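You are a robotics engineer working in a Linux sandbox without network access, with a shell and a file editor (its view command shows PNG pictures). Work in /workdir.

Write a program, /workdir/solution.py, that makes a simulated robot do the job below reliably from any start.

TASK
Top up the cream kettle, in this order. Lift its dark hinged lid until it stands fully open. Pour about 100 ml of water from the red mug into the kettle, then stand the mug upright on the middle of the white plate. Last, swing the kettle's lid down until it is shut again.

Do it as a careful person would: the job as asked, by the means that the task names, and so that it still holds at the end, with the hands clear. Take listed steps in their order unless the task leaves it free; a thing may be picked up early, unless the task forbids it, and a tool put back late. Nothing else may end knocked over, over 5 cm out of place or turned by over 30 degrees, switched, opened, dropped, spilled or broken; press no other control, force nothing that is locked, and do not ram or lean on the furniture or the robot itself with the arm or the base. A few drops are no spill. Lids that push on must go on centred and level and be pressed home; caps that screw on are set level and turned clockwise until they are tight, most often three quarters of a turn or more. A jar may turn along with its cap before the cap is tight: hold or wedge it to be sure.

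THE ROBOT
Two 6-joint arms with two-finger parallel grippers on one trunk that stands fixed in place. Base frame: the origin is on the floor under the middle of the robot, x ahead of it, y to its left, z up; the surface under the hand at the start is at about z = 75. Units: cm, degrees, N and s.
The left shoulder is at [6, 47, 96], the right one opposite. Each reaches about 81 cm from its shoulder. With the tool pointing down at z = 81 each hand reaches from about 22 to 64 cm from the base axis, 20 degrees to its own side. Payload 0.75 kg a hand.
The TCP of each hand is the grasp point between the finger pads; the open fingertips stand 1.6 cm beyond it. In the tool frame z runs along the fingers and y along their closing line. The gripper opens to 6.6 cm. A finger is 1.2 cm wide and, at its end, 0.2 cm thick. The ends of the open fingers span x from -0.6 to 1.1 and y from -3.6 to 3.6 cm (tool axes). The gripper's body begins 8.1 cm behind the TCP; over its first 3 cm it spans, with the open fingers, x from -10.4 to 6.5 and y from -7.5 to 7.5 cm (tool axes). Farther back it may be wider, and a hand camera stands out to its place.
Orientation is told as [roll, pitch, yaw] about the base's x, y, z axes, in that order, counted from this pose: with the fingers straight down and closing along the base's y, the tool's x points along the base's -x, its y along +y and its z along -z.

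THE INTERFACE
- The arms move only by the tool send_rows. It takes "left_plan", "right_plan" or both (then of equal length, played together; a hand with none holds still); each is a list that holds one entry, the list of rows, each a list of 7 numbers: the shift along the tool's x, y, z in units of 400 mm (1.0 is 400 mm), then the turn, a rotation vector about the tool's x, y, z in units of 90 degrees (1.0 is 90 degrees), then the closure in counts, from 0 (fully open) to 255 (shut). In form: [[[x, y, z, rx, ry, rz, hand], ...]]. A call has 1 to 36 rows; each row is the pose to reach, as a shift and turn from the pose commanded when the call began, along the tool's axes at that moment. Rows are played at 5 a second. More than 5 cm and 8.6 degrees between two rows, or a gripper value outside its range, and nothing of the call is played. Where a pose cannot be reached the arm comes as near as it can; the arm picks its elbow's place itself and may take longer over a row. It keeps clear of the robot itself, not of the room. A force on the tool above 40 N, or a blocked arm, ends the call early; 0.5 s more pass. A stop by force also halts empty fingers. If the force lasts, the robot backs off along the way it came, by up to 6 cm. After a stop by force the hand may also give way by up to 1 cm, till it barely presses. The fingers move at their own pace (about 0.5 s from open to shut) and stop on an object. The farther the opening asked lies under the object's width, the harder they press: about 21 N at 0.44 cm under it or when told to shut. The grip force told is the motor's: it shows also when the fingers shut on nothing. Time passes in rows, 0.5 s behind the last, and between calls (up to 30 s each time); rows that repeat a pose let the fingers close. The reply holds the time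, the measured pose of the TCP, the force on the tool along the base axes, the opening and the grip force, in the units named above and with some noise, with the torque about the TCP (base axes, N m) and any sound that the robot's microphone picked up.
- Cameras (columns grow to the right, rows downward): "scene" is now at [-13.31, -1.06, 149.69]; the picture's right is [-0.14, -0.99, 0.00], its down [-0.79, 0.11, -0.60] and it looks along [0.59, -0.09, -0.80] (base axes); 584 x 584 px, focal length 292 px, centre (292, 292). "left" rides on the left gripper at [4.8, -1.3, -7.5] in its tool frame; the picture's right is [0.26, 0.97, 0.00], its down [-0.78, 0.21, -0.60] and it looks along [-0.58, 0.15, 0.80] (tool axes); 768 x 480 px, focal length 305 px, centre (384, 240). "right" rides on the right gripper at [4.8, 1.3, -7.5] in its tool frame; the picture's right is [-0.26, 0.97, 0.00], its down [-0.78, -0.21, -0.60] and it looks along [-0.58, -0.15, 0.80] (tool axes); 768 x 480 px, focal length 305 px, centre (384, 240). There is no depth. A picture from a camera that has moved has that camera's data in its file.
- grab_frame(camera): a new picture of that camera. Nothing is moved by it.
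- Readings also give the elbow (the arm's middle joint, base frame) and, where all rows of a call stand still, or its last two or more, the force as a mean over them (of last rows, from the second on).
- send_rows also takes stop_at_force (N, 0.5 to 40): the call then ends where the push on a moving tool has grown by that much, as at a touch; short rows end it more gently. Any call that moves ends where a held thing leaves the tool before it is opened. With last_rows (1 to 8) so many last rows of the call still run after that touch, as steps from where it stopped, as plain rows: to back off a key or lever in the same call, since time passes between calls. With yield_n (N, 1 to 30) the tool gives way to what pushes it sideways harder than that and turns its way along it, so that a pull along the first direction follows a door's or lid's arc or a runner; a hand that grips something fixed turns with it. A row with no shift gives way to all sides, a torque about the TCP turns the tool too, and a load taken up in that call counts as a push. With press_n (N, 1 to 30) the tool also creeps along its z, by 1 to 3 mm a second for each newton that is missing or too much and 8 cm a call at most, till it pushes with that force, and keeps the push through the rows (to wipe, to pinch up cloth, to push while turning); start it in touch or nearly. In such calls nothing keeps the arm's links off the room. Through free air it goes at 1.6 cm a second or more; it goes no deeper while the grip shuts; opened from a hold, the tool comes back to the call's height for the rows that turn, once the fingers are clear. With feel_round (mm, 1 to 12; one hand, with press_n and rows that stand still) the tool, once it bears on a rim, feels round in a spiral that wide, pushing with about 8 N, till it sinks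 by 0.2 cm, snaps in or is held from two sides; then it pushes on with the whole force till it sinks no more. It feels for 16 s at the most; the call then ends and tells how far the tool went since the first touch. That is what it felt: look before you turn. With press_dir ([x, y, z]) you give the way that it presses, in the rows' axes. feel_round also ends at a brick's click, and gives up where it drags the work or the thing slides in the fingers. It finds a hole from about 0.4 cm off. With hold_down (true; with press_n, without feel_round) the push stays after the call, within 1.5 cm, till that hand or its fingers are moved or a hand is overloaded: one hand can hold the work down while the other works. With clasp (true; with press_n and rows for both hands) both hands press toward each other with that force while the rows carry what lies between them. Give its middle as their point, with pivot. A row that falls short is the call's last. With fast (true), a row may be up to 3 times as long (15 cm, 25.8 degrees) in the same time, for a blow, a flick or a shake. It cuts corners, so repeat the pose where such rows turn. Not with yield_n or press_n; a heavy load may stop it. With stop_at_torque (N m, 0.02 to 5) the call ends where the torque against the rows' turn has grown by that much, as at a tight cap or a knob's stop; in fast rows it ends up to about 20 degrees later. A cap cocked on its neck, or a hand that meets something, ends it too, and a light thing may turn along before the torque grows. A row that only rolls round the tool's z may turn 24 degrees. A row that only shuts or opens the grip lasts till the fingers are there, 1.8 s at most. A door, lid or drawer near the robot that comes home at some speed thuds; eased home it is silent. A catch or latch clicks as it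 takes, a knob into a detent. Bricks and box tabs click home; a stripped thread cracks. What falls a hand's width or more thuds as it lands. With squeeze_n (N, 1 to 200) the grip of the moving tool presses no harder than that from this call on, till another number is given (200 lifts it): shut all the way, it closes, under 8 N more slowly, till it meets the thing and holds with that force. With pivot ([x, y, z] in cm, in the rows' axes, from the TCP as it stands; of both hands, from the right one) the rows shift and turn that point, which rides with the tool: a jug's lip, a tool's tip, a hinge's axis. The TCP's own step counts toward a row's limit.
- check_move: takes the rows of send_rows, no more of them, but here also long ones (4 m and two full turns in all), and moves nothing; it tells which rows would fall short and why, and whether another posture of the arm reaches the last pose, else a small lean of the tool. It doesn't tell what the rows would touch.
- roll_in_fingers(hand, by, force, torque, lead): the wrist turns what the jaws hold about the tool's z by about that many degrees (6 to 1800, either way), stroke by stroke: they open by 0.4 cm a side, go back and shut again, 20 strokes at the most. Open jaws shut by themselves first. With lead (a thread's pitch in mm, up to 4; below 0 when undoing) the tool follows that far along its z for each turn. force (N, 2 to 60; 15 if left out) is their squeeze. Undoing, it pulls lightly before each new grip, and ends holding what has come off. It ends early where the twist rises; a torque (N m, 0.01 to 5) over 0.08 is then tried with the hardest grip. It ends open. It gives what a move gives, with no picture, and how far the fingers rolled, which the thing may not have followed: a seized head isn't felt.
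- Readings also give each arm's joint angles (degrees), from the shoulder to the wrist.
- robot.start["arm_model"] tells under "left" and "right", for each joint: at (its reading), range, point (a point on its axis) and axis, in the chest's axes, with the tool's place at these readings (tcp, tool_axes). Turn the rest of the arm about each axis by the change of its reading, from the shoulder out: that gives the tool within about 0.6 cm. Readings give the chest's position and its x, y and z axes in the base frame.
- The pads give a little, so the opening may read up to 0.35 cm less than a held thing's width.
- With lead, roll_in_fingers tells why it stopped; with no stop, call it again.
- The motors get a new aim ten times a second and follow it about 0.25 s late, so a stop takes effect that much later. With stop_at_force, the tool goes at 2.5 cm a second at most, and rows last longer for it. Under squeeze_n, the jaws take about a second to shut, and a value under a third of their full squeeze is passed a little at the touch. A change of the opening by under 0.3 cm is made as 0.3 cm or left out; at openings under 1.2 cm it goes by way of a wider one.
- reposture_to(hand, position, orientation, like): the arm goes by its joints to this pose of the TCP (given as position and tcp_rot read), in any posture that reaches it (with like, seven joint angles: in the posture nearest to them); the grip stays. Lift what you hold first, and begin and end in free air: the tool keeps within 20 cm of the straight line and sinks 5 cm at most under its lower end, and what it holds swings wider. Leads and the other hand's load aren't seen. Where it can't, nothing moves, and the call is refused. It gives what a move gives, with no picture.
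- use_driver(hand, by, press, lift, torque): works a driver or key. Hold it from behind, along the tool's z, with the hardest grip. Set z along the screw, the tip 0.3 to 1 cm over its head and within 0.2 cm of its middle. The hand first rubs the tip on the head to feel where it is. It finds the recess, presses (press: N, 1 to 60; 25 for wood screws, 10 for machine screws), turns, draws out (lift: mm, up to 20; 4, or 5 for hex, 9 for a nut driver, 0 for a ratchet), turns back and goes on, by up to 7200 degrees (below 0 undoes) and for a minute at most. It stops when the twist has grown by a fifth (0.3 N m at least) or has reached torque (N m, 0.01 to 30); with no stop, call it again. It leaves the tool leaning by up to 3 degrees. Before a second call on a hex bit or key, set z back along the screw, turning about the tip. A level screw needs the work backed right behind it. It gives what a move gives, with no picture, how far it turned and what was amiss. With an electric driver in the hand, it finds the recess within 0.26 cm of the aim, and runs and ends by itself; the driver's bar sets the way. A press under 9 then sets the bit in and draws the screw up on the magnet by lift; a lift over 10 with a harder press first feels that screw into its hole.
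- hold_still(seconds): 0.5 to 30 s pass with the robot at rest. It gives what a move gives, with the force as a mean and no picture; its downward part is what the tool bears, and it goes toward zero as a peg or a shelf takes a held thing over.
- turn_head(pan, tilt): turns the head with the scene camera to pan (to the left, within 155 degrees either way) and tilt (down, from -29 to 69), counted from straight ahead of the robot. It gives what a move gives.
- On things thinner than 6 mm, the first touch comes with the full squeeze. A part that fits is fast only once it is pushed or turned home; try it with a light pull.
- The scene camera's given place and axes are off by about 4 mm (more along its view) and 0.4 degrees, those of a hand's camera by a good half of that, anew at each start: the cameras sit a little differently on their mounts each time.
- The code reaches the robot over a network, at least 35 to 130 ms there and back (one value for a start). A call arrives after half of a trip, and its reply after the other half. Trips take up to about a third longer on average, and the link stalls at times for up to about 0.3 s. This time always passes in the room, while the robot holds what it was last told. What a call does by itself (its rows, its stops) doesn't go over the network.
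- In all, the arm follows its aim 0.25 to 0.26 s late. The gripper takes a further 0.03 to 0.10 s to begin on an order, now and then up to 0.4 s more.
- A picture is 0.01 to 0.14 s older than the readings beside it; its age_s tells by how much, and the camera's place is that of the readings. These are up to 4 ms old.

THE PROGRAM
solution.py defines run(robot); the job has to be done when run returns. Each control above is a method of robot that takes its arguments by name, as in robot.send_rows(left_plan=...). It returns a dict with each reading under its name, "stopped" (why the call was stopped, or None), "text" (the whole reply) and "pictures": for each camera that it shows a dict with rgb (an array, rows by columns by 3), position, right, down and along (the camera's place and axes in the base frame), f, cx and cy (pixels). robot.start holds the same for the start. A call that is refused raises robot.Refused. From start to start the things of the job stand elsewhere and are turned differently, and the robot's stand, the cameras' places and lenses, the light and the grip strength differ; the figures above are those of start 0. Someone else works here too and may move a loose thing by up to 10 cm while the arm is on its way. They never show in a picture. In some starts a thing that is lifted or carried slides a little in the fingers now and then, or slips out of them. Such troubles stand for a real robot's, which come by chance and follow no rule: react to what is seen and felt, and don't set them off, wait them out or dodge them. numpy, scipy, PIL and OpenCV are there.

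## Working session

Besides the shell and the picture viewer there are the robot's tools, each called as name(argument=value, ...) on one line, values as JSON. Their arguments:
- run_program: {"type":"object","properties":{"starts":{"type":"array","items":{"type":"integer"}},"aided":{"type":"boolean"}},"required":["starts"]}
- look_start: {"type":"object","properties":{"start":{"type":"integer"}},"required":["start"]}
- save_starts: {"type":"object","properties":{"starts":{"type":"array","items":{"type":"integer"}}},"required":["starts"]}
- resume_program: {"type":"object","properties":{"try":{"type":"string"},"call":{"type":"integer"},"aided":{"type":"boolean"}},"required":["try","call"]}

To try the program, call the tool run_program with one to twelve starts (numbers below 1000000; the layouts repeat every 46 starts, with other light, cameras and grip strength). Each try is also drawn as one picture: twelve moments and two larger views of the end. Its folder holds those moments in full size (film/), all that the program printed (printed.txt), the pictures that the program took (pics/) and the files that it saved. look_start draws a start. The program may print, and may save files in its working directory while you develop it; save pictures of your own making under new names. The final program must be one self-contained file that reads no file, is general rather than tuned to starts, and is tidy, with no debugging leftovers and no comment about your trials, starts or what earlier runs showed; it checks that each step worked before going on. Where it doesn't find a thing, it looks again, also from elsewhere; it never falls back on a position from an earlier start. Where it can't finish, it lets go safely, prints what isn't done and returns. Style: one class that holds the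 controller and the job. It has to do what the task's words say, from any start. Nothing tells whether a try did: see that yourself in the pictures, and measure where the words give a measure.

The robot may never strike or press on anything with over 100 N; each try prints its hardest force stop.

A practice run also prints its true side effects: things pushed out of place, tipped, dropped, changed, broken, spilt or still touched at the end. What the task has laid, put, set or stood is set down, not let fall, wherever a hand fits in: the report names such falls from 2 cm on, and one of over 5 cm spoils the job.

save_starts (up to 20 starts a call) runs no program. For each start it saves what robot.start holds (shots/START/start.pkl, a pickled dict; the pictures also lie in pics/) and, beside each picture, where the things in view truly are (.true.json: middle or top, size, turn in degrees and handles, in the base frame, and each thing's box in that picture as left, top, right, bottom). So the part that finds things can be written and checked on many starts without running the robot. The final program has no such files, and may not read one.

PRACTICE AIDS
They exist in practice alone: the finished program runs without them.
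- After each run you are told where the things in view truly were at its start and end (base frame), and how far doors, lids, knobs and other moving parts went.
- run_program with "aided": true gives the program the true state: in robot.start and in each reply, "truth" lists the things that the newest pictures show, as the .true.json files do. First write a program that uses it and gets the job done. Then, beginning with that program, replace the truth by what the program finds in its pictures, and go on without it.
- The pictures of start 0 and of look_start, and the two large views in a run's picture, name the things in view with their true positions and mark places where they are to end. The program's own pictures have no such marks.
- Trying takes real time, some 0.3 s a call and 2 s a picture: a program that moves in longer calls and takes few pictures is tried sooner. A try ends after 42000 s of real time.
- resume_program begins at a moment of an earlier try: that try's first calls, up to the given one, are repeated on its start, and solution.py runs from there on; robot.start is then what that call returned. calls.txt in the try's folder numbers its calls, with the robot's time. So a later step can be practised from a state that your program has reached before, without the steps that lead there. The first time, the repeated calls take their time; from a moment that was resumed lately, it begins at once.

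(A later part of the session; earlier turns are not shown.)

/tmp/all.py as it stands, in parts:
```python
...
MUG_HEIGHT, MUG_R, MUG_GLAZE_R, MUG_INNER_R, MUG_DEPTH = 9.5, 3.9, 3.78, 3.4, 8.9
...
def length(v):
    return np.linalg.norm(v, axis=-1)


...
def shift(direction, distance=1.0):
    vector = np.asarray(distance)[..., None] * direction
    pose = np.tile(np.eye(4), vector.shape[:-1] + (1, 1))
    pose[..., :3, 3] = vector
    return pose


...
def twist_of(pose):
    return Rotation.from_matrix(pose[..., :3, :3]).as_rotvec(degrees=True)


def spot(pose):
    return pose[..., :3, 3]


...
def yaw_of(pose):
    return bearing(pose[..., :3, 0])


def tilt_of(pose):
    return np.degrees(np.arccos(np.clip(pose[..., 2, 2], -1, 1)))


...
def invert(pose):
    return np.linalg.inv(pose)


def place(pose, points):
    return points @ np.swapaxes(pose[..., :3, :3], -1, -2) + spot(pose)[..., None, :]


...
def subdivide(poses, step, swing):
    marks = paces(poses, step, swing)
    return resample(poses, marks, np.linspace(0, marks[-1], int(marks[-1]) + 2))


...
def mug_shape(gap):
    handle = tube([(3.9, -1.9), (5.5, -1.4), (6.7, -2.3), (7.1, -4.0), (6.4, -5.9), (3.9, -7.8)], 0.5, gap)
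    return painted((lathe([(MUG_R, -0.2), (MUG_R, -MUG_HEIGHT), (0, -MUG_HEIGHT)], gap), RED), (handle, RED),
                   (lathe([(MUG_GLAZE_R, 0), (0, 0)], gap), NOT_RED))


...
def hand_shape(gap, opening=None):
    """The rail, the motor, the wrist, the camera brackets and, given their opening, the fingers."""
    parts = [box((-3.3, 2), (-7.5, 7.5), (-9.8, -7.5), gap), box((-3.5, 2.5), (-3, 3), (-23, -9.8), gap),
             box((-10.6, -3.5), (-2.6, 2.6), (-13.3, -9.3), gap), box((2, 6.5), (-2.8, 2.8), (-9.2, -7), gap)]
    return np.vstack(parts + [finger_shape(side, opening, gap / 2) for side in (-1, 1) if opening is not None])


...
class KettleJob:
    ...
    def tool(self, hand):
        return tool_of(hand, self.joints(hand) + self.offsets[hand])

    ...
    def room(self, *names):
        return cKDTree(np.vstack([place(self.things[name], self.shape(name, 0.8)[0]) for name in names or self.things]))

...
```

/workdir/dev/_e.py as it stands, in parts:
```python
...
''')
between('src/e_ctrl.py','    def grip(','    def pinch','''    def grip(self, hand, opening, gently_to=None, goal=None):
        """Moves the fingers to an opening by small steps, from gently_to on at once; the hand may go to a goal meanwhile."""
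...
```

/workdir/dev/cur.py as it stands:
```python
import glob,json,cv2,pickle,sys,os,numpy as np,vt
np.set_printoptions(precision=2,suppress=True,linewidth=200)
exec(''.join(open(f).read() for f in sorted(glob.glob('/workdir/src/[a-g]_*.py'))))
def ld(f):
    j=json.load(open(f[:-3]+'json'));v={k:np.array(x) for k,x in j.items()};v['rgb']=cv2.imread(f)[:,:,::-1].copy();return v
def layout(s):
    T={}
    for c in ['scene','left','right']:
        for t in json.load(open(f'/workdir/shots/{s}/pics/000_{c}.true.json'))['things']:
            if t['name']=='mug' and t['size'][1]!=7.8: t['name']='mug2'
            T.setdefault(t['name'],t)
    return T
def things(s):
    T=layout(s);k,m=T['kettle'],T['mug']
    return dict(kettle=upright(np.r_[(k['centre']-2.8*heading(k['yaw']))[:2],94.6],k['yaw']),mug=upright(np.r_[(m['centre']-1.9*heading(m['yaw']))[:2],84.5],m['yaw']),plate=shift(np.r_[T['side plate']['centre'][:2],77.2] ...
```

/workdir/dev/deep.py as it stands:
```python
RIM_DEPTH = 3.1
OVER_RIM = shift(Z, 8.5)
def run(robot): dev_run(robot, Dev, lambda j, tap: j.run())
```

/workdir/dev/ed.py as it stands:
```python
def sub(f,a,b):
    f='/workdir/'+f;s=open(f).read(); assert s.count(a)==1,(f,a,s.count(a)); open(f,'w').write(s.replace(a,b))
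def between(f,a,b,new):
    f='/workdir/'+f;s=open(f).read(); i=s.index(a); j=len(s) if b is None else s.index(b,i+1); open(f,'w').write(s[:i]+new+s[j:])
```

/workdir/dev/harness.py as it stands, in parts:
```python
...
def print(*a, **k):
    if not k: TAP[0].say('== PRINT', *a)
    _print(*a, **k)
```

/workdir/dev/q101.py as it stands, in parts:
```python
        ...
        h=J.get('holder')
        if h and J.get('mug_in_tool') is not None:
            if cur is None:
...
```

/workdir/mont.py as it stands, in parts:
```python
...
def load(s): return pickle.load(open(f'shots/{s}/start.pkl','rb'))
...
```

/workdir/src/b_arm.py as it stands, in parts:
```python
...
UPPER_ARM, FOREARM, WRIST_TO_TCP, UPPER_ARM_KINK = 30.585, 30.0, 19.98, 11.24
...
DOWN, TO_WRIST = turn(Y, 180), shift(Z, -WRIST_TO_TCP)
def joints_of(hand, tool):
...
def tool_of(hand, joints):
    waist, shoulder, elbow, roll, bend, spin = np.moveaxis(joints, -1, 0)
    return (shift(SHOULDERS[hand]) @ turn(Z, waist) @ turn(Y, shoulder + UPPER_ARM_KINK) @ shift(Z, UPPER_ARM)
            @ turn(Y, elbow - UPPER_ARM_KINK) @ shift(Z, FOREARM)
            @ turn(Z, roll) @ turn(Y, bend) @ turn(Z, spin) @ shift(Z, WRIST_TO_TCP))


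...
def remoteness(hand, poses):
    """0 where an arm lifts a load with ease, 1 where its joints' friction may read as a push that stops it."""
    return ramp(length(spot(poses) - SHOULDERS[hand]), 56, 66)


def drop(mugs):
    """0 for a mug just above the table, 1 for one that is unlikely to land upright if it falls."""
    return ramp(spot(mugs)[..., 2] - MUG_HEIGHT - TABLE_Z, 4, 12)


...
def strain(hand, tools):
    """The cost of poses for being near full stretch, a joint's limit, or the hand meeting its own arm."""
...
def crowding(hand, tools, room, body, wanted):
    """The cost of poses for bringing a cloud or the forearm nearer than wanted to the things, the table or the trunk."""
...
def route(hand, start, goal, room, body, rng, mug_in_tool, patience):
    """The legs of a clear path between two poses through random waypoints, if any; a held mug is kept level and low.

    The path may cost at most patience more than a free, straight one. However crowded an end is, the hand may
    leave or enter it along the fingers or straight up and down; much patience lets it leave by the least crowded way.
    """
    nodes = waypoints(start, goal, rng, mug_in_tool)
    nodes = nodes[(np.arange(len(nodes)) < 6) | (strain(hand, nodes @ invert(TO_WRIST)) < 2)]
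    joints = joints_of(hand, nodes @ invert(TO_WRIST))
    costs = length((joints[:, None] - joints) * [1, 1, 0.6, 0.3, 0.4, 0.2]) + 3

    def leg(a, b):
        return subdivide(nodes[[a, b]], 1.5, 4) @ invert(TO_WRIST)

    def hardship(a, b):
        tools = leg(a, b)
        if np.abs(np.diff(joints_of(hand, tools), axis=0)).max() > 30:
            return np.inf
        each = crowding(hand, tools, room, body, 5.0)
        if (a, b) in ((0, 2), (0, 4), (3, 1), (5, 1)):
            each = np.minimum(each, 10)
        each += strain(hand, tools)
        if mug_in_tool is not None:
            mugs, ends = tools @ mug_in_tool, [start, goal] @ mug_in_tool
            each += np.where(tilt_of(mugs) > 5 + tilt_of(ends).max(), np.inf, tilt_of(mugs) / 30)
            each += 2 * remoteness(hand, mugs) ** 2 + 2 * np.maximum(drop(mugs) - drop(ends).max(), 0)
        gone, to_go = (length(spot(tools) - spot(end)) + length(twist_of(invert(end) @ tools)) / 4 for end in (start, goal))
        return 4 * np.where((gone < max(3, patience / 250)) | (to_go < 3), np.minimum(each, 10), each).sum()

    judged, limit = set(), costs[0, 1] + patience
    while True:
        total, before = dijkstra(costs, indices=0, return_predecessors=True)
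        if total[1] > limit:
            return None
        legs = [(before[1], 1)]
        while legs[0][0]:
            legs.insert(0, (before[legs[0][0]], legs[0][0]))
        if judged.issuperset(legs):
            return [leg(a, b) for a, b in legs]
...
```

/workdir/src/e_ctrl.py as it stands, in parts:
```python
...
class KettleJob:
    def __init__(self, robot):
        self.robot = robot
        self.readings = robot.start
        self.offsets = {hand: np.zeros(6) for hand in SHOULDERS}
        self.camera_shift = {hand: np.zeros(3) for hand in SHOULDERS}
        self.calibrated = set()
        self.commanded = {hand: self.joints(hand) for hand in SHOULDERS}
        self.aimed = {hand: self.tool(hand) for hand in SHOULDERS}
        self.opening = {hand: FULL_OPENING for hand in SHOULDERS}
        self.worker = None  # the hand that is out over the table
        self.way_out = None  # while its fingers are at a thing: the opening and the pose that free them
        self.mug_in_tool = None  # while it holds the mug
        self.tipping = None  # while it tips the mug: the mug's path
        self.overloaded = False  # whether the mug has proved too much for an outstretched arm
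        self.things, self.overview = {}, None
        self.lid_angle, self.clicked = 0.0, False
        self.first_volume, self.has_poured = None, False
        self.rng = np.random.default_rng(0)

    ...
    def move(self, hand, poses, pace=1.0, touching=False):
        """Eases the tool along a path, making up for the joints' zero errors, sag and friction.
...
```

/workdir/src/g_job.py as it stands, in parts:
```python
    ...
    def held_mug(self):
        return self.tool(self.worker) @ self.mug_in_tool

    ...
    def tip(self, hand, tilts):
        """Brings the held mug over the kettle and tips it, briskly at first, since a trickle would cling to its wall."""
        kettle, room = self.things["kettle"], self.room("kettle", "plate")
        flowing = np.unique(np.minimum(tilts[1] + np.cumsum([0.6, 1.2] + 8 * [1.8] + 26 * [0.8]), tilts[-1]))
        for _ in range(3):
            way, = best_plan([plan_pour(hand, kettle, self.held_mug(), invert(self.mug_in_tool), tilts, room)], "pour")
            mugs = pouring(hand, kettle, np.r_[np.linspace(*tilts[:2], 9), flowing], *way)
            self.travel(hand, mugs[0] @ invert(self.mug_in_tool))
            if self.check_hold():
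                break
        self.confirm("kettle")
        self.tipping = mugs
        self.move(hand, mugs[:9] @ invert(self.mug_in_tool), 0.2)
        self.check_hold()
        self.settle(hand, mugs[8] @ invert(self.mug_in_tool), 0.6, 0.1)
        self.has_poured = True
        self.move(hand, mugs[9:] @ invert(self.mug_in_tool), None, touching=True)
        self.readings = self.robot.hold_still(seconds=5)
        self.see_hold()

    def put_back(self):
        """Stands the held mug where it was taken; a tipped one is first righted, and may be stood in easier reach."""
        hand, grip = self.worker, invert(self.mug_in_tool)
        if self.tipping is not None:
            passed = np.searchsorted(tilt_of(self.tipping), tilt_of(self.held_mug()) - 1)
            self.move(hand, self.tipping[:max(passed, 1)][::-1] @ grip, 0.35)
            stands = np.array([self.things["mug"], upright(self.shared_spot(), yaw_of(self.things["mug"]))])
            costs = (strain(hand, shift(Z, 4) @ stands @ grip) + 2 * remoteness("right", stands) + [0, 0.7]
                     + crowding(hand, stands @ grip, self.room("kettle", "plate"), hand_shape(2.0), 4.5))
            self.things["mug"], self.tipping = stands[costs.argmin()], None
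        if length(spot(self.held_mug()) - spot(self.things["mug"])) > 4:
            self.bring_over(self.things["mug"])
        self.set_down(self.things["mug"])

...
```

```bash
cd /workdir/dev; python q101.py 073; grep -h "== hold" ../runs/073_*/dev.txt; grep -n -E "PRINT|== plan|gauge" ../runs/073_start95/dev.txt | grep -v PIC | grep == | cut -c1-120
```

```text
10 lifts; F pct [22.   22.18 32.8  33.21]
073:25 86 l az-123 y-4 lean-28 F33 w0.70 [-2.7 -2.7 -2.8 -2.9 -2.7 -2.8 -2.7] 
073:25 163 r az65 y4 lean-0 F33 w0.42 [-3.1 -2.9 -2.2] 
073:28 92 l az86 y-4 lean0 F31 w0.39 [-3.3 -3.1 -3.1 -3.1 -2.9 -2.9] 
073:28 178 r az120 y-3 lean-28 F31 w0.78 [-2.6 -2.6 -2.6] 
073:926 91 l az58 y-4 lean12 F22 w0.66 [-3.3 -3.  -3.7 -3.  -3.1 -3. ] 
073:926 168 r az58 y-4 lean0 F22 w0.43 [-3.2 -3.  -3. ] 
073:95 100 r az95 y4 lean-0 F33 w0.38 [-3.4 -3.2 -3.2] 
073:95 145 l az-64 y-4 lean-14 F33 w0.46 [-3.2 -3.  -3.  -3.4 -4.3 -3. ] 
073:95 259 l az-63 y-4 lean-14 F33 w0.46 [-3.3] 
073:95 311 r az-174 y4 lean-1 F33 w0.49 [-2.8 -2.4 -2.5] 
== hold -2.7 [-22.2   0.4] w 0.65 tilt 3.7 sh 0.89 4 err [ 0.  -0.2 -0.1]
== hold -2.8 [-19.1  -1. ] w 0.63 tilt 33.8 sh 0.68 33 err [-0.3 -0.   0. ]
== hold -2.9 [-19.  -1.] w 0.63 tilt 32.0 sh 0.70 31 err [-0.3 -0.   0. ]
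== hold -2.7 [-21.4   0.3] w 0.61 tilt 48.7 sh 0.77 49 err [-0.5  0.1 -0. ]
== hold -2.8 [-19.8   0. ] w 0.61 tilt 80.0 sh 0.74 80 err [-0.3  0.1 -0.1]
== hold -2.7 [-20.   -0.1] w 0.58 tilt 0.2 sh 0.91 1 err [ 0.   0.1 -0.1]
== hold -2.9 [0.1 0.7] w 0.42 tilt 1.6 sh 0.83 1 err [-0.2 -0.8  0. ]
== hold -2.2 [ 2.3 -2.5] w 0.41 tilt 4.0 sh 0.89 0 err [ 0.1 -0.5 -0.6]
== hold -3.1 [1.1 0.3] w 0.39 tilt 2.0 sh 0.94 1 err [-0.5 -0.6 -0.1]
== hold -3.1 [1.3 0.2] w 0.39 tilt 30.3 sh 0.90 31 err [-0.3 -0.8  0.1]
== hold -3.1 [-0.4 -1.7] w 0.36 tilt 51.0 sh 0.87 51 err [-0.3 -0.8  0.3]
== hold -2.9 [-0.1 -0.6] w 0.36 tilt 76.2 sh 0.92 77 err [-0.3 -0.6  0.3]
== hold -2.9 [-0.3 -0.2] w 0.36 tilt 0.6 sh 0.94 1 err [-0.8 -0.5 -0. ]
== hold -2.6 [-15.5   1.2] w 0.48 tilt 10.5 sh 1.01 10 err [ 0.3  0.2 -0.1]
== hold -2.6 [-14.6  -0.4] w 0.45 tilt 1.8 sh 0.84 1 err [ 0.4  0.2 -0.2]
== hold -3.0 [12.4  3.6] w 0.66 tilt 4.8 sh 0.93 3 err [-0.2  0.3  0.2]
== hold -3.7 [16.1  0.6] w 0.43 tilt 30.6 sh 0.95 39 err [-1.3 -0.5  0.6]
== hold -3.0 [3.7 1.2] w 0.43 tilt 57.2 sh 0.97 58 err [-0.3  0.3  0.1]
== hold -3.1 [3.3 1.3] w 0.43 tilt 77.8 sh 0.99 78 err [-0.4  0.4  0.2]
== hold -3.0 [3.6 2.1] w 0.43 tilt 0.5 sh 0.94 1 err [ 0.  -0.1  0.2]
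== hold -3.0 [0.4 2.8] w 0.43 tilt 1.8 sh 0.96 1 err [-0.5  0.2  0.2]
== hold -3.0 [0.2 2.5] w 0.43 tilt 0.3 sh 0.94 1 err [-0.4  0.4 -0. ]
== hold -3.2 [ 0.4 -0.5] w 0.38 tilt 1.2 sh 0.80 0 err [-0.5 -0.3 -0.1]
== hold -3.2 [ 0.3 -0.7] w 0.38 tilt 0.6 sh 0.83 1 err [-0.4 -0.2 -0.2]
== hold -3.0 [-9.6  1.6] w 0.38 tilt 3.2 sh 0.65 4 err [-0.4  0.6  0.1]
== hold -3.0 [-9.2  1.3] w 0.38 tilt 31.3 sh 0.58 32 err [-0.2  0.7  0.1]
== hold -3.4 [-5.4  0.6] w 0.38 tilt 52.9 sh 0.66 50 err [-0.3  0.7  0.4]
== hold -4.3 [ 3.3 -1.5] w 0.38 tilt 86.4 sh 0.62 75 err [-0.9  0.9  1.2]
== hold -3.0 [-9.   1.5] w 0.38 tilt 12.4 sh 0.80 12 err [0.1 0.8 0.2]
== hold -3.3 [-14.2   0.4] w 0.42 tilt 1.5 sh 0.61 3 err [-0.8 -0.   0.3]
== hold -3.3 [-14.2   0.4] w 0.42 tilt 1.5 sh 0.58 3 err [-0.8 -0.   0.4]
== hold -2.4 [-0.   0.2] w 0.49 tilt 0.7 sh 0.82 1 err [-0.3  0.1 -0.1]
== hold -2.5 [-0.   0.3] w 0.49 tilt 0.1 sh 0.88 1 err [-0.5  0.2 -0.1]
7:== plan free the lid 2.7 right
37:== plan free the lid 3.0
53:== plan swing the lid 0.4 left
86:== plan swing the lid 0.4 [30. 30. 20.] swing_by_knob
110:== plan pour 6.5 2 left
119:== plan carry the mug 0.2
171:== gauge 137 [5.12 4.88 4.78 5.12]
172:== plan pour 4.0
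187:== plan pour 3.9 [20.  60.  15.5  6. ]
207:== PRINT trouble: the left arm has no clear way
208:== PRINT trouble: the left arm has no clear way
209:== PRINT trouble: the left arm has no clear way
224:== plan pour 4.2 0 left
231:== PRINT trouble: the lid has fallen shut
236:== plan free the lid 2.0 right
242:== plan free the lid 2.1
257:== plan swing the lid 0.4 left
265:== plan swing the lid 0.4 [330.  30.  20.] swing_by_knob
287:== plan pour 4.5 0 left
319:== gauge 54 [7.72 7.36 7.36 7.38]
320:== plan pour 3.5
335:== PRINT trouble: the mug doesn't sit well in the fingers
345:== plan pour 4.3 0 left
376:== gauge 49 [7.74 7.52 7.26 7.52]
377:== PRINT poured about 89 ml
389:== plan carry the mug 0.3
418:== plan swing the lid 0.4 left
425:== plan swing the lid 0.4 [330.  30.  20.] swing_by_knob
456:== plan press the lid home 1.7 left
463:== plan press the lid home 1.6
485:== PRINT done
```

```bash
cd /workdir/dev; sed -n 186,232p ../runs/073_start95/dev.txt | cut -c1-200
```

```text
== hold -3.0 [-9.6  1.6] w 0.38 tilt 3.2 sh 0.65 4 err [-0.4  0.6  0.1]
== plan pour 3.9 [20.  60.  15.5  6. ]
147 tip>travel>move l t 498.9 [32.9 10.7 97.6] e [-0.2 -0.6  0.3] F [  1  -3 -12] w 0.38 | lid 82.0 K [50.2,12.7,84.8] 148.0 0 M [30.1,10.1,95.5] 111.0 1 
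148 tip>travel>move l t 503.7 [ 39.3  21.  113.5] e [-0.1 -0.4  0.2] F [  2  -3 -13] w 0.38 | lid 82.0 K [50.2,12.7,84.8] 148.0 0 M [36.9,19.7,111.1] 119.0 9 
149 tip>travel>move l t 507.3 [ 52.3  17.1 117.6] e [0.2 0.1 0.5] F [-17  11 -14] w 0.38 | lid 82.0 K [50.2,12.7,84.8] 148.0 0 M [50.7,15.7,114.3] 110.0 32 
150 tip>travel>move l t 509.6 [ 57.5  15.  112.5] e [ 0.5 -0.2 -0.1] F [-21  13 -14] w 0.38 | lid 82.0 K [50.2,12.7,84.8] 148.0 0 M [55.9,13.6,109.2] 110.0 32 
151 tip>travel>move l t 510.8 [ 57.5  15.  110.2] e [ 0.5 -0.2 -0.9] F [ 25 -16   6] w 0.38 | lid 82.0 K [50.2,12.7,84.8] 148.0 0 M [55.9,13.5,107.0] 110.0 32 
152 check_hold>see_hold>see_hold PIC 38 left
== hold -3.0 [-9.2  1.3] w 0.38 tilt 31.3 sh 0.58 32 err [-0.2  0.7  0.1]
153 tip>confirm>confirm PIC 39 scene
== confirm kettle [0.04 0.02]
154 pour>tip>move l t 518.4 [ 58.5  12.4 112.7] e [-0.  -0.2 -0.2] F [ 22 -16   2] w 0.38 | lid 82.0 K [50.2,12.7,84.8] 148.0 0 M [57.8,10.5,109.2] 102.0 49 
155 check_hold>see_hold>see_hold PIC 40 left
== hold -3.4 [-5.4  0.6] w 0.38 tilt 52.9 sh 0.66 50 err [-0.3  0.7  0.4]
156 tip>settle>move l t 523.2 [ 58.6  12.2 113. ] e [-0.2 -0.1  0.3] F [-19  15 -14] w 0.38 | lid 82.0 K [50.2,12.7,84.8] 148.0 0 M [57.7,10.7,109.4] 101.0 46 
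157 pour>tip>move l t 529.3 [ 57.2  12.8 114.1] e [ 0.1 -0.1 -1.4] F [ 17 -12  -3] w 0.38 | lid 82.0 K [50.2,12.7,84.8] 148.0 0 M [58.0,10.5,111.0] 85.0 75 
158 pour>tip l t 534.9 [ 57.2  12.8 114.1] e [ 0.1 -0.1 -1.3] F [ 17 -12  -4] w 0.38 | lid 82.0 K [50.2,12.7,84.8] 148.0 0 M [57.9,10.6,111.1] 85.0 75 
159 tip>see_hold>see_hold PIC 41 left
== hold -4.3 [ 3.3 -1.5] w 0.38 tilt 86.4 sh 0.62 75 err [-0.9  0.9  1.2]
160 pour>put_back>move l t 541.0 [ 58.6  12.4 112.9] e [ 1.5 -2.7  3.3] F [-18  13 -12] w 0.38 | lid 82.0 K [50.2,12.7,84.8] 148.0 0 M [57.8,10.7,109.4] 104.0 47 
161 pour>put_back>move l t 545.8 [ 57.1  14.7 110. ] e [ 0.1 -0.4  0.4] F [ 9 -8  6] w 0.38 | lid 82.0 K [50.2,12.7,84.8] 148.0 0 M [54.8,13.7,106.9] 112.0 20 
== PRINT trouble: the left arm has no clear way
== PRINT trouble: the left arm has no clear way
== PRINT trouble: the left arm has no clear way
162 bring_over>travel>move l t 579.5 [ 47.1   7.5 111.1] e [ 0.5 -0.2 -0.2] F [ 24 -19  10] w 0.38 | lid 82.0 K [49.3,13.0,85.1] 150.0 4 M [44.7,7.9,108.0] 82.0 19 
163 bring_over>travel>move l t 585.3 [ 28.1   7.9 105.4] e [-0.3 -0.5 -0.5] F [  8 -13  -1] w 0.38 | lid 2.9 K [50.0,13.2,84.8] 134.0 0 M [26.7,11.2,104.1] 39.0 13 
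164 bring_over>travel>move l t 590.2 [29.   6.  94.9] e [-1.1  2.3 10.4] F [-2  2  0] w 0.38 | lid 2.9 K [50.0,13.2,84.8] 134.0 0 M [26.0,7.4,93.4] 82.0 13 
165 bring_over>travel>move l t 595.0 [30.4  3.6 84.5] e [ 0.2 -0.1 -0. ] F [-10  15  -1] w 0.38 | lid 2.9 K [50.0,13.2,84.8] 134.0 0 M [27.6,2.4,83.0] 126.0 12 
166 set_down>see_hold>see_hold PIC 42 left
== hold -3.0 [-9.   1.5] w 0.38 tilt 12.4 sh 0.80 12 err [0.1 0.8 0.2]
167 set_down>settle>move l t 600.2 [31.6  3.4 83.4] e [ 0.2 -0.4 -0.3] F [-11  17  -3] w 0.38 | lid 2.9 K [50.0,13.2,84.8] 134.0 0 M [29.5,1.5,81.6] 145.0 12 
168 set_down>settle>move l t 601.3 [31.4  3.5 83.5] e [ 0.  -0.3 -0.2] F [-2  5 -9] w 0.38 | lid 2.9 K [50.0,13.2,84.8] 134.0 0 M [29.3,1.6,81.7] 145.0 13 
169 put_back>set_down>move l t 607.4 [30.3  3.9 81.8] e [ 0.3 -0.4  0.8] F [  7 -12   2] w 0.38 | lid 2.9 K [50.0,13.2,84.8] 134.0 0 M [28.5,1.7,79.8] 144.0 1 
170 set_down>let_go>grip l t 609.8 [30.2  3.9 81.7] e [ 0.2 -0.3  0.7] F [ 3 -5 -3] w 3.23 | lid 2.9 K [50.0,13.2,84.8] 134.0 0 M [28.7,1.8,79.7] 144.0 0 
171 set_down>let_go>move l t 612.5 [29.8  4.2 89.4] e [-0.2 -0.1 -0.7] F [ 0  1 -8] w 3.23 | lid 2.9 K [50.0,13.2,84.8] 134.0 0 M [28.7,1.8,79.7] 144.0 0 
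172 park>travel>move l t 619.8 [ 35.2  55.8 115.2] e [ 0.7 -0.5  0.3] F [-10  -5 -11] w 3.23 | lid 2.9 K [50.0,13.2,84.8] 134.0 0 M [28.7,1.8,79.7] 144.0 0 
173 survey>survey PIC 43 scene
== survey lid 82.0 kettle [51.  10.7 94.6] 134 q0.68 mug [29.3  0.7 84.5] 146 q0.84 plate [ 29.2 -33.9  77.2] 0 q0.97
== plan pour 4.2 0 left
174 pour>inspect>visit PIC 44 left
175 visit>travel>move l t 653.9 [ 37.7  41.7 117.4] e [ 0.5 -0.5 -0.4] F [-10   2  -8] w 6.6 | lid 2.9 K [50.0,13.2,84.8] 134.0 0 M [28.7,1.8,79.7] 144.0 0 
176 visit>travel>move l t 659.3 [ 43.5  31.7 113.1] e [-4.1 21.4  3.4] F [-10   6  -6] w 6.6 | lid 2.9 K [50.0,13.2,84.8] 134.0 0 M [28.7,1.8,79.7] 144.0 0 
177 visit>travel>move l t 664.8 [ 47.7   9.8 109.2] e [ 0.1 -0.5 -0.5] F [-4  6 -1] w 6.6 | lid 2.9 K [50.0,13.2,84.8] 134.0 0 M [28.7,1.8,79.7] 144.0 0 
178 pour>inspect>locate PIC 45 left
     sight kettle [-0.04 -0.12 -0.02] [ 0.1  0.1 -1.9] share 0.76
== PRINT trouble: the lid has fallen shut
179 park>travel>move l t 673.2 [ 40.9  27.7 110. ] e [-0.  -0.7 -0.3] F [ 6 -5 -2] w 6.6 | lid 2.9 K [50.0,13.2,84.8] 134.0 0 M [28.7,1.8,79.7] 144.0 0 
```

```bash
cd /workdir/dev; cat > q102.py <<'E'
from cur import *
L=pickle.load(open('/workdir/runs/073_start95/log.pkl','rb'))
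J=L[162][1]['job'];h='left'
class R: start=L[161][1]
j=KettleJob(R());j.__dict__.update({k:v for k,v in J.items() if k!='holder'});j.worker=h
mi=j.mug_in_tool;start=j.tool(h);room=j.room('kettle','plate')
hb=hand_shape(2,.4);mb=place(mi,mug_shape(1.2)[0]);body=np.vstack([hb,mb])
def show(n,t):
    straight = tool_of(h, joints_of(h, t) * [1, 1, 1, 0, 0, 0])
    fore = place(straight, np.outer(WRIST_TO_TCP + np.arange(0, FOREARM, 3), -Z))
    print(n,'hand',room.query(place(t,hb))[0].min(1).round(1),'mug',room.query(place(t,mb))[0].min(1).round(1),'arm',(room.query(fore)[0].min(1)-3).round(0),'elbow',joints_of(h,t)[:,2].round(),'bend',joints_of(h,t)[:,4].round())
d=np.arange(0,9,2.)
show('back',start@shift(Z,-d));show('up',shift(Z,d)@start)
print('tool z',start[:3,2],spot(j.things['kettle']),yaw_of(j.things['kettle']))
j.readings=L[162][1];e=j.tool(h);show('went',subdivide(np.array([start,e])@TO_WRIST,2,6)@invert(TO_WRIST))
j.readings=L[151][1];mb=place(L[153][1]['job']['mug_in_tool'],mug_shape(1.2)[0]);show('came',j.tool(h)[None])
E
python q102.py | tr -s ' '
```

```text
back hand [5.7 6.4 7.2 8.4 9.8] mug [3. 3.1 3.2 3.8 5.1] arm [18. 20. 21. 22. 23.] elbow [27. 23. 17. 11. 11.] bend [ 87. 91. 96. 100. 102.]
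up hand [ 5.7 7.2 8.7 10.3 12. ] mug [3. 4. 5. 6.1 7.5] arm [18. 18. 20. 21. 22.] elbow [27. 11. 11. 11. 11.] bend [ 87. 96. 98. 99. 101.]
tool z [ 0.45 -0.13 -0.88] [52.62 11.43 95.13] 142.94510100555897
went hand [5.7 5.4 5.3 4.8 4.4 4.8] mug [3. 2.2 1.5 1.1 1.1 1.3] arm [18. 19. 20. 20. 21. 21.] elbow [27. 33. 38. 42. 45. 48.] bend [87. 84. 82. 80. 79. 78.]
came hand [5.6] mug [2.7] arm [18.] elbow [56.] bend [60.]
```

```bash
cd /workdir/dev; python - <<'E'
from ed import *
between('src/b_arm.py','    def hardship(a, b):','    judged, limit','''    def hardship(a, b):
        tools = leg(a, b)
        if np.abs(np.diff(joints_of(hand, tools), axis=0)).max() > 30:
            return np.inf
        gone, to_go = (length(spot(tools) - spot(end)) + length(twist_of(invert(end) @ tools)) / 4 for end in ends)
        excused = hard_at_ends @ np.array([gone < max(3, patience / 200), to_go < 3])
        excused[0] |= (a, b) in ((0, 2), (0, 4), (3, 1), (5, 1))
        each = np.minimum(troubles(tools), np.where(excused, 10, np.inf)).sum(0)
        if mug_in_tool is not None:
            mugs = tools @ mug_in_tool
            each += np.where(tilt_of(mugs) > 5 + tilt_of(ends @ mug_in_tool).max(), np.inf, tilt_of(mugs) / 30)
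            each += 2 * remoteness(hand, mugs) ** 2 + 2 * np.maximum(drop(mugs) - drop(ends @ mug_in_tool).max(), 0)
        return 4 * each.sum()

''')
sub('src/b_arm.py','''    def hardship(a, b):''','''    def troubles(tools):
        return np.array([crowding(hand, tools, room, body, 5.0), strain(hand, tools)])

    def hardship(a, b):''')
sub('src/b_arm.py','''    judged, limit = set(), costs[0, 1] + patience
''','''    ends = np.array([start, goal])
    hard_at_ends, judged, limit = troubles(ends) > 3, set(), costs[0, 1] + patience
''')
sub('src/b_arm.py','''    The path may cost at most patience more than a free, straight one. However crowded an end is, the hand may
    leave or enter it along the fingers or straight up and down; much patience lets it leave by the least crowded way.
''','''    The path may cost at most patience more than a free, straight one. The crowding or strain that an end has itself
    is excused close to it, and so is crowding on the ways in and out along the fingers or straight up and down.
''')
sub('src/g_job.py','self.tipping = mugs\n','self.tipping = mugs @ invert(self.mug_in_tool), self.mug_in_tool\n')
sub('src/g_job.py','''            passed = np.searchsorted(tilt_of(self.tipping), tilt_of(self.held_mug()) - 1)
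            self.move(hand, self.tipping[:max(passed, 1)][::-1] @ grip, 0.35)
''','''            tools, hold = self.tipping
            passed = np.searchsorted(tilt_of(tools @ self.mug_in_tool), tilt_of(self.held_mug()) - 1)
            slid = spot((self.mug_in_tool - hold) @ shift(Z, -MUG_HEIGHT / 2))
            self.move(hand, tools[:max(passed, 1)][::-1] @ shift(-slid), 0.35)
''')
sub('src/e_ctrl.py',"while it tips the mug: the mug's path","while it tips the mug: the tool's planned path, and how the mug sat at first")
E
cat >> q102.py <<'E'
mb=place(mi,mug_shape(1.2)[0])
goal=shift(Z,4)@j.things['mug']@invert(mi)
for seed in range(6):
  for pat in (600,1000,2000):
    legs=route(h,start,goal,room,body,np.random.default_rng(seed),mi,pat)
    if legs: show(f'{pat}',np.concatenate(legs)[:12]);break
  else: print('none')
E
python q102.py | tr -s ' ' | tail -6 | cut -c1-330; grep -l "route(" q*.py
```

```text
2000 hand [5.7 6.2 6.7 7.2 8. 8.8 9.8 9.8 8.8 8. 7.2 6.7] mug [3. 3.1 3.2 3.2 3.5 4.2 5.1 5.1 4.2 3.4 2.5 1.8] arm [18. 19. 20. 21. 21. 22. 23. 23. 25. 25. 25. 25.] elbow [27. 25. 22. 17. 11. 11. 11. 11. 27. 39. 47. 54.] bend [ 87. 89. 92. 96. 100. 101. 102. 102. 94. 89. 85. 81.]
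2000 hand [5.7 6.2 6.7 7.2 8. 8.8 9.8 9.8 8.7 8.1 7.8 7.8] mug [3. 3.1 3.2 3.2 3.5 4.2 5.1 5.1 3.9 3.3 3. 3. ] arm [18. 19. 20. 21. 21. 22. 23. 23. 25. 26. 26. 26.] elbow [27. 25. 22. 17. 11. 11. 11. 11. 28. 40. 48. 48.] bend [ 87. 89. 92. 96. 100. 101. 102. 102. 96. 92. 90. 90.]
2000 hand [5.7 6.2 6.7 7.2 8. 8.8 9.8 9.8 8.3 7.2 6.6 6.1] mug [3. 3.1 3.2 3.2 3.5 4.2 5.1 5.1 3.7 2.6 2.4 2.1] arm [18. 19. 20. 21. 21. 22. 23. 23. 25. 25. 25. 24.] elbow [27. 25. 22. 17. 11. 11. 11. 11. 28. 40. 48. 55.] bend [ 87. 89. 92. 96. 100. 101. 102. 102. 96. 93. 91. 90.]
2000 hand [5.7 6.2 6.7 7.2 8. 8.8 9.8 9.8 8.9 8.1 7.5 6.8] mug [3. 3.1 3.2 3.2 3.5 4.2 5.1 5.1 4.3 3.3 2.6 2.2] arm [18. 19. 20. 21. 21. 22. 23. 23. 25. 26. 25. 25.] elbow [27. 25. 22. 17. 11. 11. 11. 11. 27. 39. 48. 54.] bend [ 87. 89. 92. 96. 100. 101. 102. 102. 94. 88. 83. 80.]
2000 hand [5.7 6.2 6.7 7.2 8. 8.8 9.8 9.8 8.3 7.2 6.4 5.7] mug [3. 3.1 3.2 3.2 3.5 4.2 5.1 5.1 3.8 2.6 2.1 1.6] arm [18. 19. 20. 21. 21. 22. 23. 23. 24. 25. 25. 24.] elbow [27. 25. 22. 17. 11. 11. 11. 11. 24. 35. 43. 49.] bend [ 87. 89. 92. 96. 100. 101. 102. 102. 98. 95. 94. 93.]
2000 hand [5.7 6.2 6.7 7.2 8. 8.8 9.8 9.8 8.9 8.1 7.4 6.9] mug [3. 3.1 3.2 3.2 3.5 4.2 5.1 5.1 4.3 3.4 2.6 2.3] arm [18. 19. 20. 21. 21. 22. 23. 23. 25. 26. 25. 25.] elbow [27. 25. 22. 17. 11. 11. 11. 11. 26. 38. 46. 53.] bend [ 87. 89. 92. 96. 100. 101. 102. 102. 95. 90. 86. 84.]
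q.py
q102.py
q39.py
q40.py
q68.py
q69.py
q99.py
```

```bash
cd /workdir; wc -l src/*.py; diff <(cat src/[a-g]_*.py) old/solution_071.py
```

```text
  226 src/a_geom.py
  142 src/b_arm.py
  303 src/c_vision.py
  235 src/d_plan.py
  279 src/e_ctrl.py
   87 src/f_lid.py
  198 src/g_job.py
 1470 total
325,326c325,326
<     The path may cost at most patience more than a free, straight one. The crowding or strain that an end has itself
<     is excused close to it, and so is crowding on the ways in and out along the fingers or straight up and down.
---
>     The path may cost at most patience more than a free, straight one. However crowded an end is, the hand may
>     leave or enter it along the fingers or straight up and down; much patience lets it leave by the least crowded way.
336,338d335
<     def troubles(tools):
<         return np.array([crowding(hand, tools, room, body, 5.0), strain(hand, tools)])
< 
343,346c340,343
<         gone, to_go = (length(spot(tools) - spot(end)) + length(twist_of(invert(end) @ tools)) / 4 for end in ends)
<         excused = hard_at_ends @ np.array([gone < max(3, patience / 200), to_go < 3])
<         excused[0] |= (a, b) in ((0, 2), (0, 4), (3, 1), (5, 1))
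<         each = np.minimum(troubles(tools), np.where(excused, 10, np.inf)).sum(0)
---
>         each = crowding(hand, tools, room, body, 5.0)
>         if (a, b) in ((0, 2), (0, 4), (3, 1), (5, 1)):
>             each = np.minimum(each, 10)
>         each += strain(hand, tools)
348,351c345,349
<             mugs = tools @ mug_in_tool
<             each += np.where(tilt_of(mugs) > 5 + tilt_of(ends @ mug_in_tool).max(), np.inf, tilt_of(mugs) / 30)
<             each += 2 * remoteness(hand, mugs) ** 2 + 2 * np.maximum(drop(mugs) - drop(ends @ mug_in_tool).max(), 0)
<         return 4 * each.sum()
---
>             mugs, ends = tools @ mug_in_tool, [start, goal] @ mug_in_tool
>             each += np.where(tilt_of(mugs) > 5 + tilt_of(ends).max(), np.inf, tilt_of(mugs) / 30)
>             each += 2 * remoteness(hand, mugs) ** 2 + 2 * np.maximum(drop(mugs) - drop(ends).max(), 0)
>         gone, to_go = (length(spot(tools) - spot(end)) + length(twist_of(invert(end) @ tools)) / 4 for end in (start, goal))
>         return 4 * np.where((gone < max(3, patience / 250)) | (to_go < 3), np.minimum(each, 10), each).sum()
353,354c351
<     ends = np.array([start, goal])
<     hard_at_ends, judged, limit = troubles(ends) > 3, set(), costs[0, 1] + patience
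---
>     judged, limit = set(), costs[0, 1] + patience
922c919
<         self.tipping = None  # while it tips the mug: the tool's planned path, and how the mug sat at first
---
>         self.tipping = None  # while it tips the mug: the mug's path
1368c1365
<         self.tipping = mugs @ invert(self.mug_in_tool), self.mug_in_tool
---
>         self.tipping = mugs
1381,1384c1378,1379
<             tools, hold = self.tipping
<             passed = np.searchsorted(tilt_of(tools @ self.mug_in_tool), tilt_of(self.held_mug()) - 1)
<             slid = spot((self.mug_in_tool - hold) @ shift(Z, -MUG_HEIGHT / 2))
<             self.move(hand, tools[:max(passed, 1)][::-1] @ shift(-slid), 0.35)
---
>             passed = np.searchsorted(tilt_of(self.tipping), tilt_of(self.held_mug()) - 1)
>             self.move(hand, self.tipping[:max(passed, 1)][::-1] @ grip, 0.35)
```

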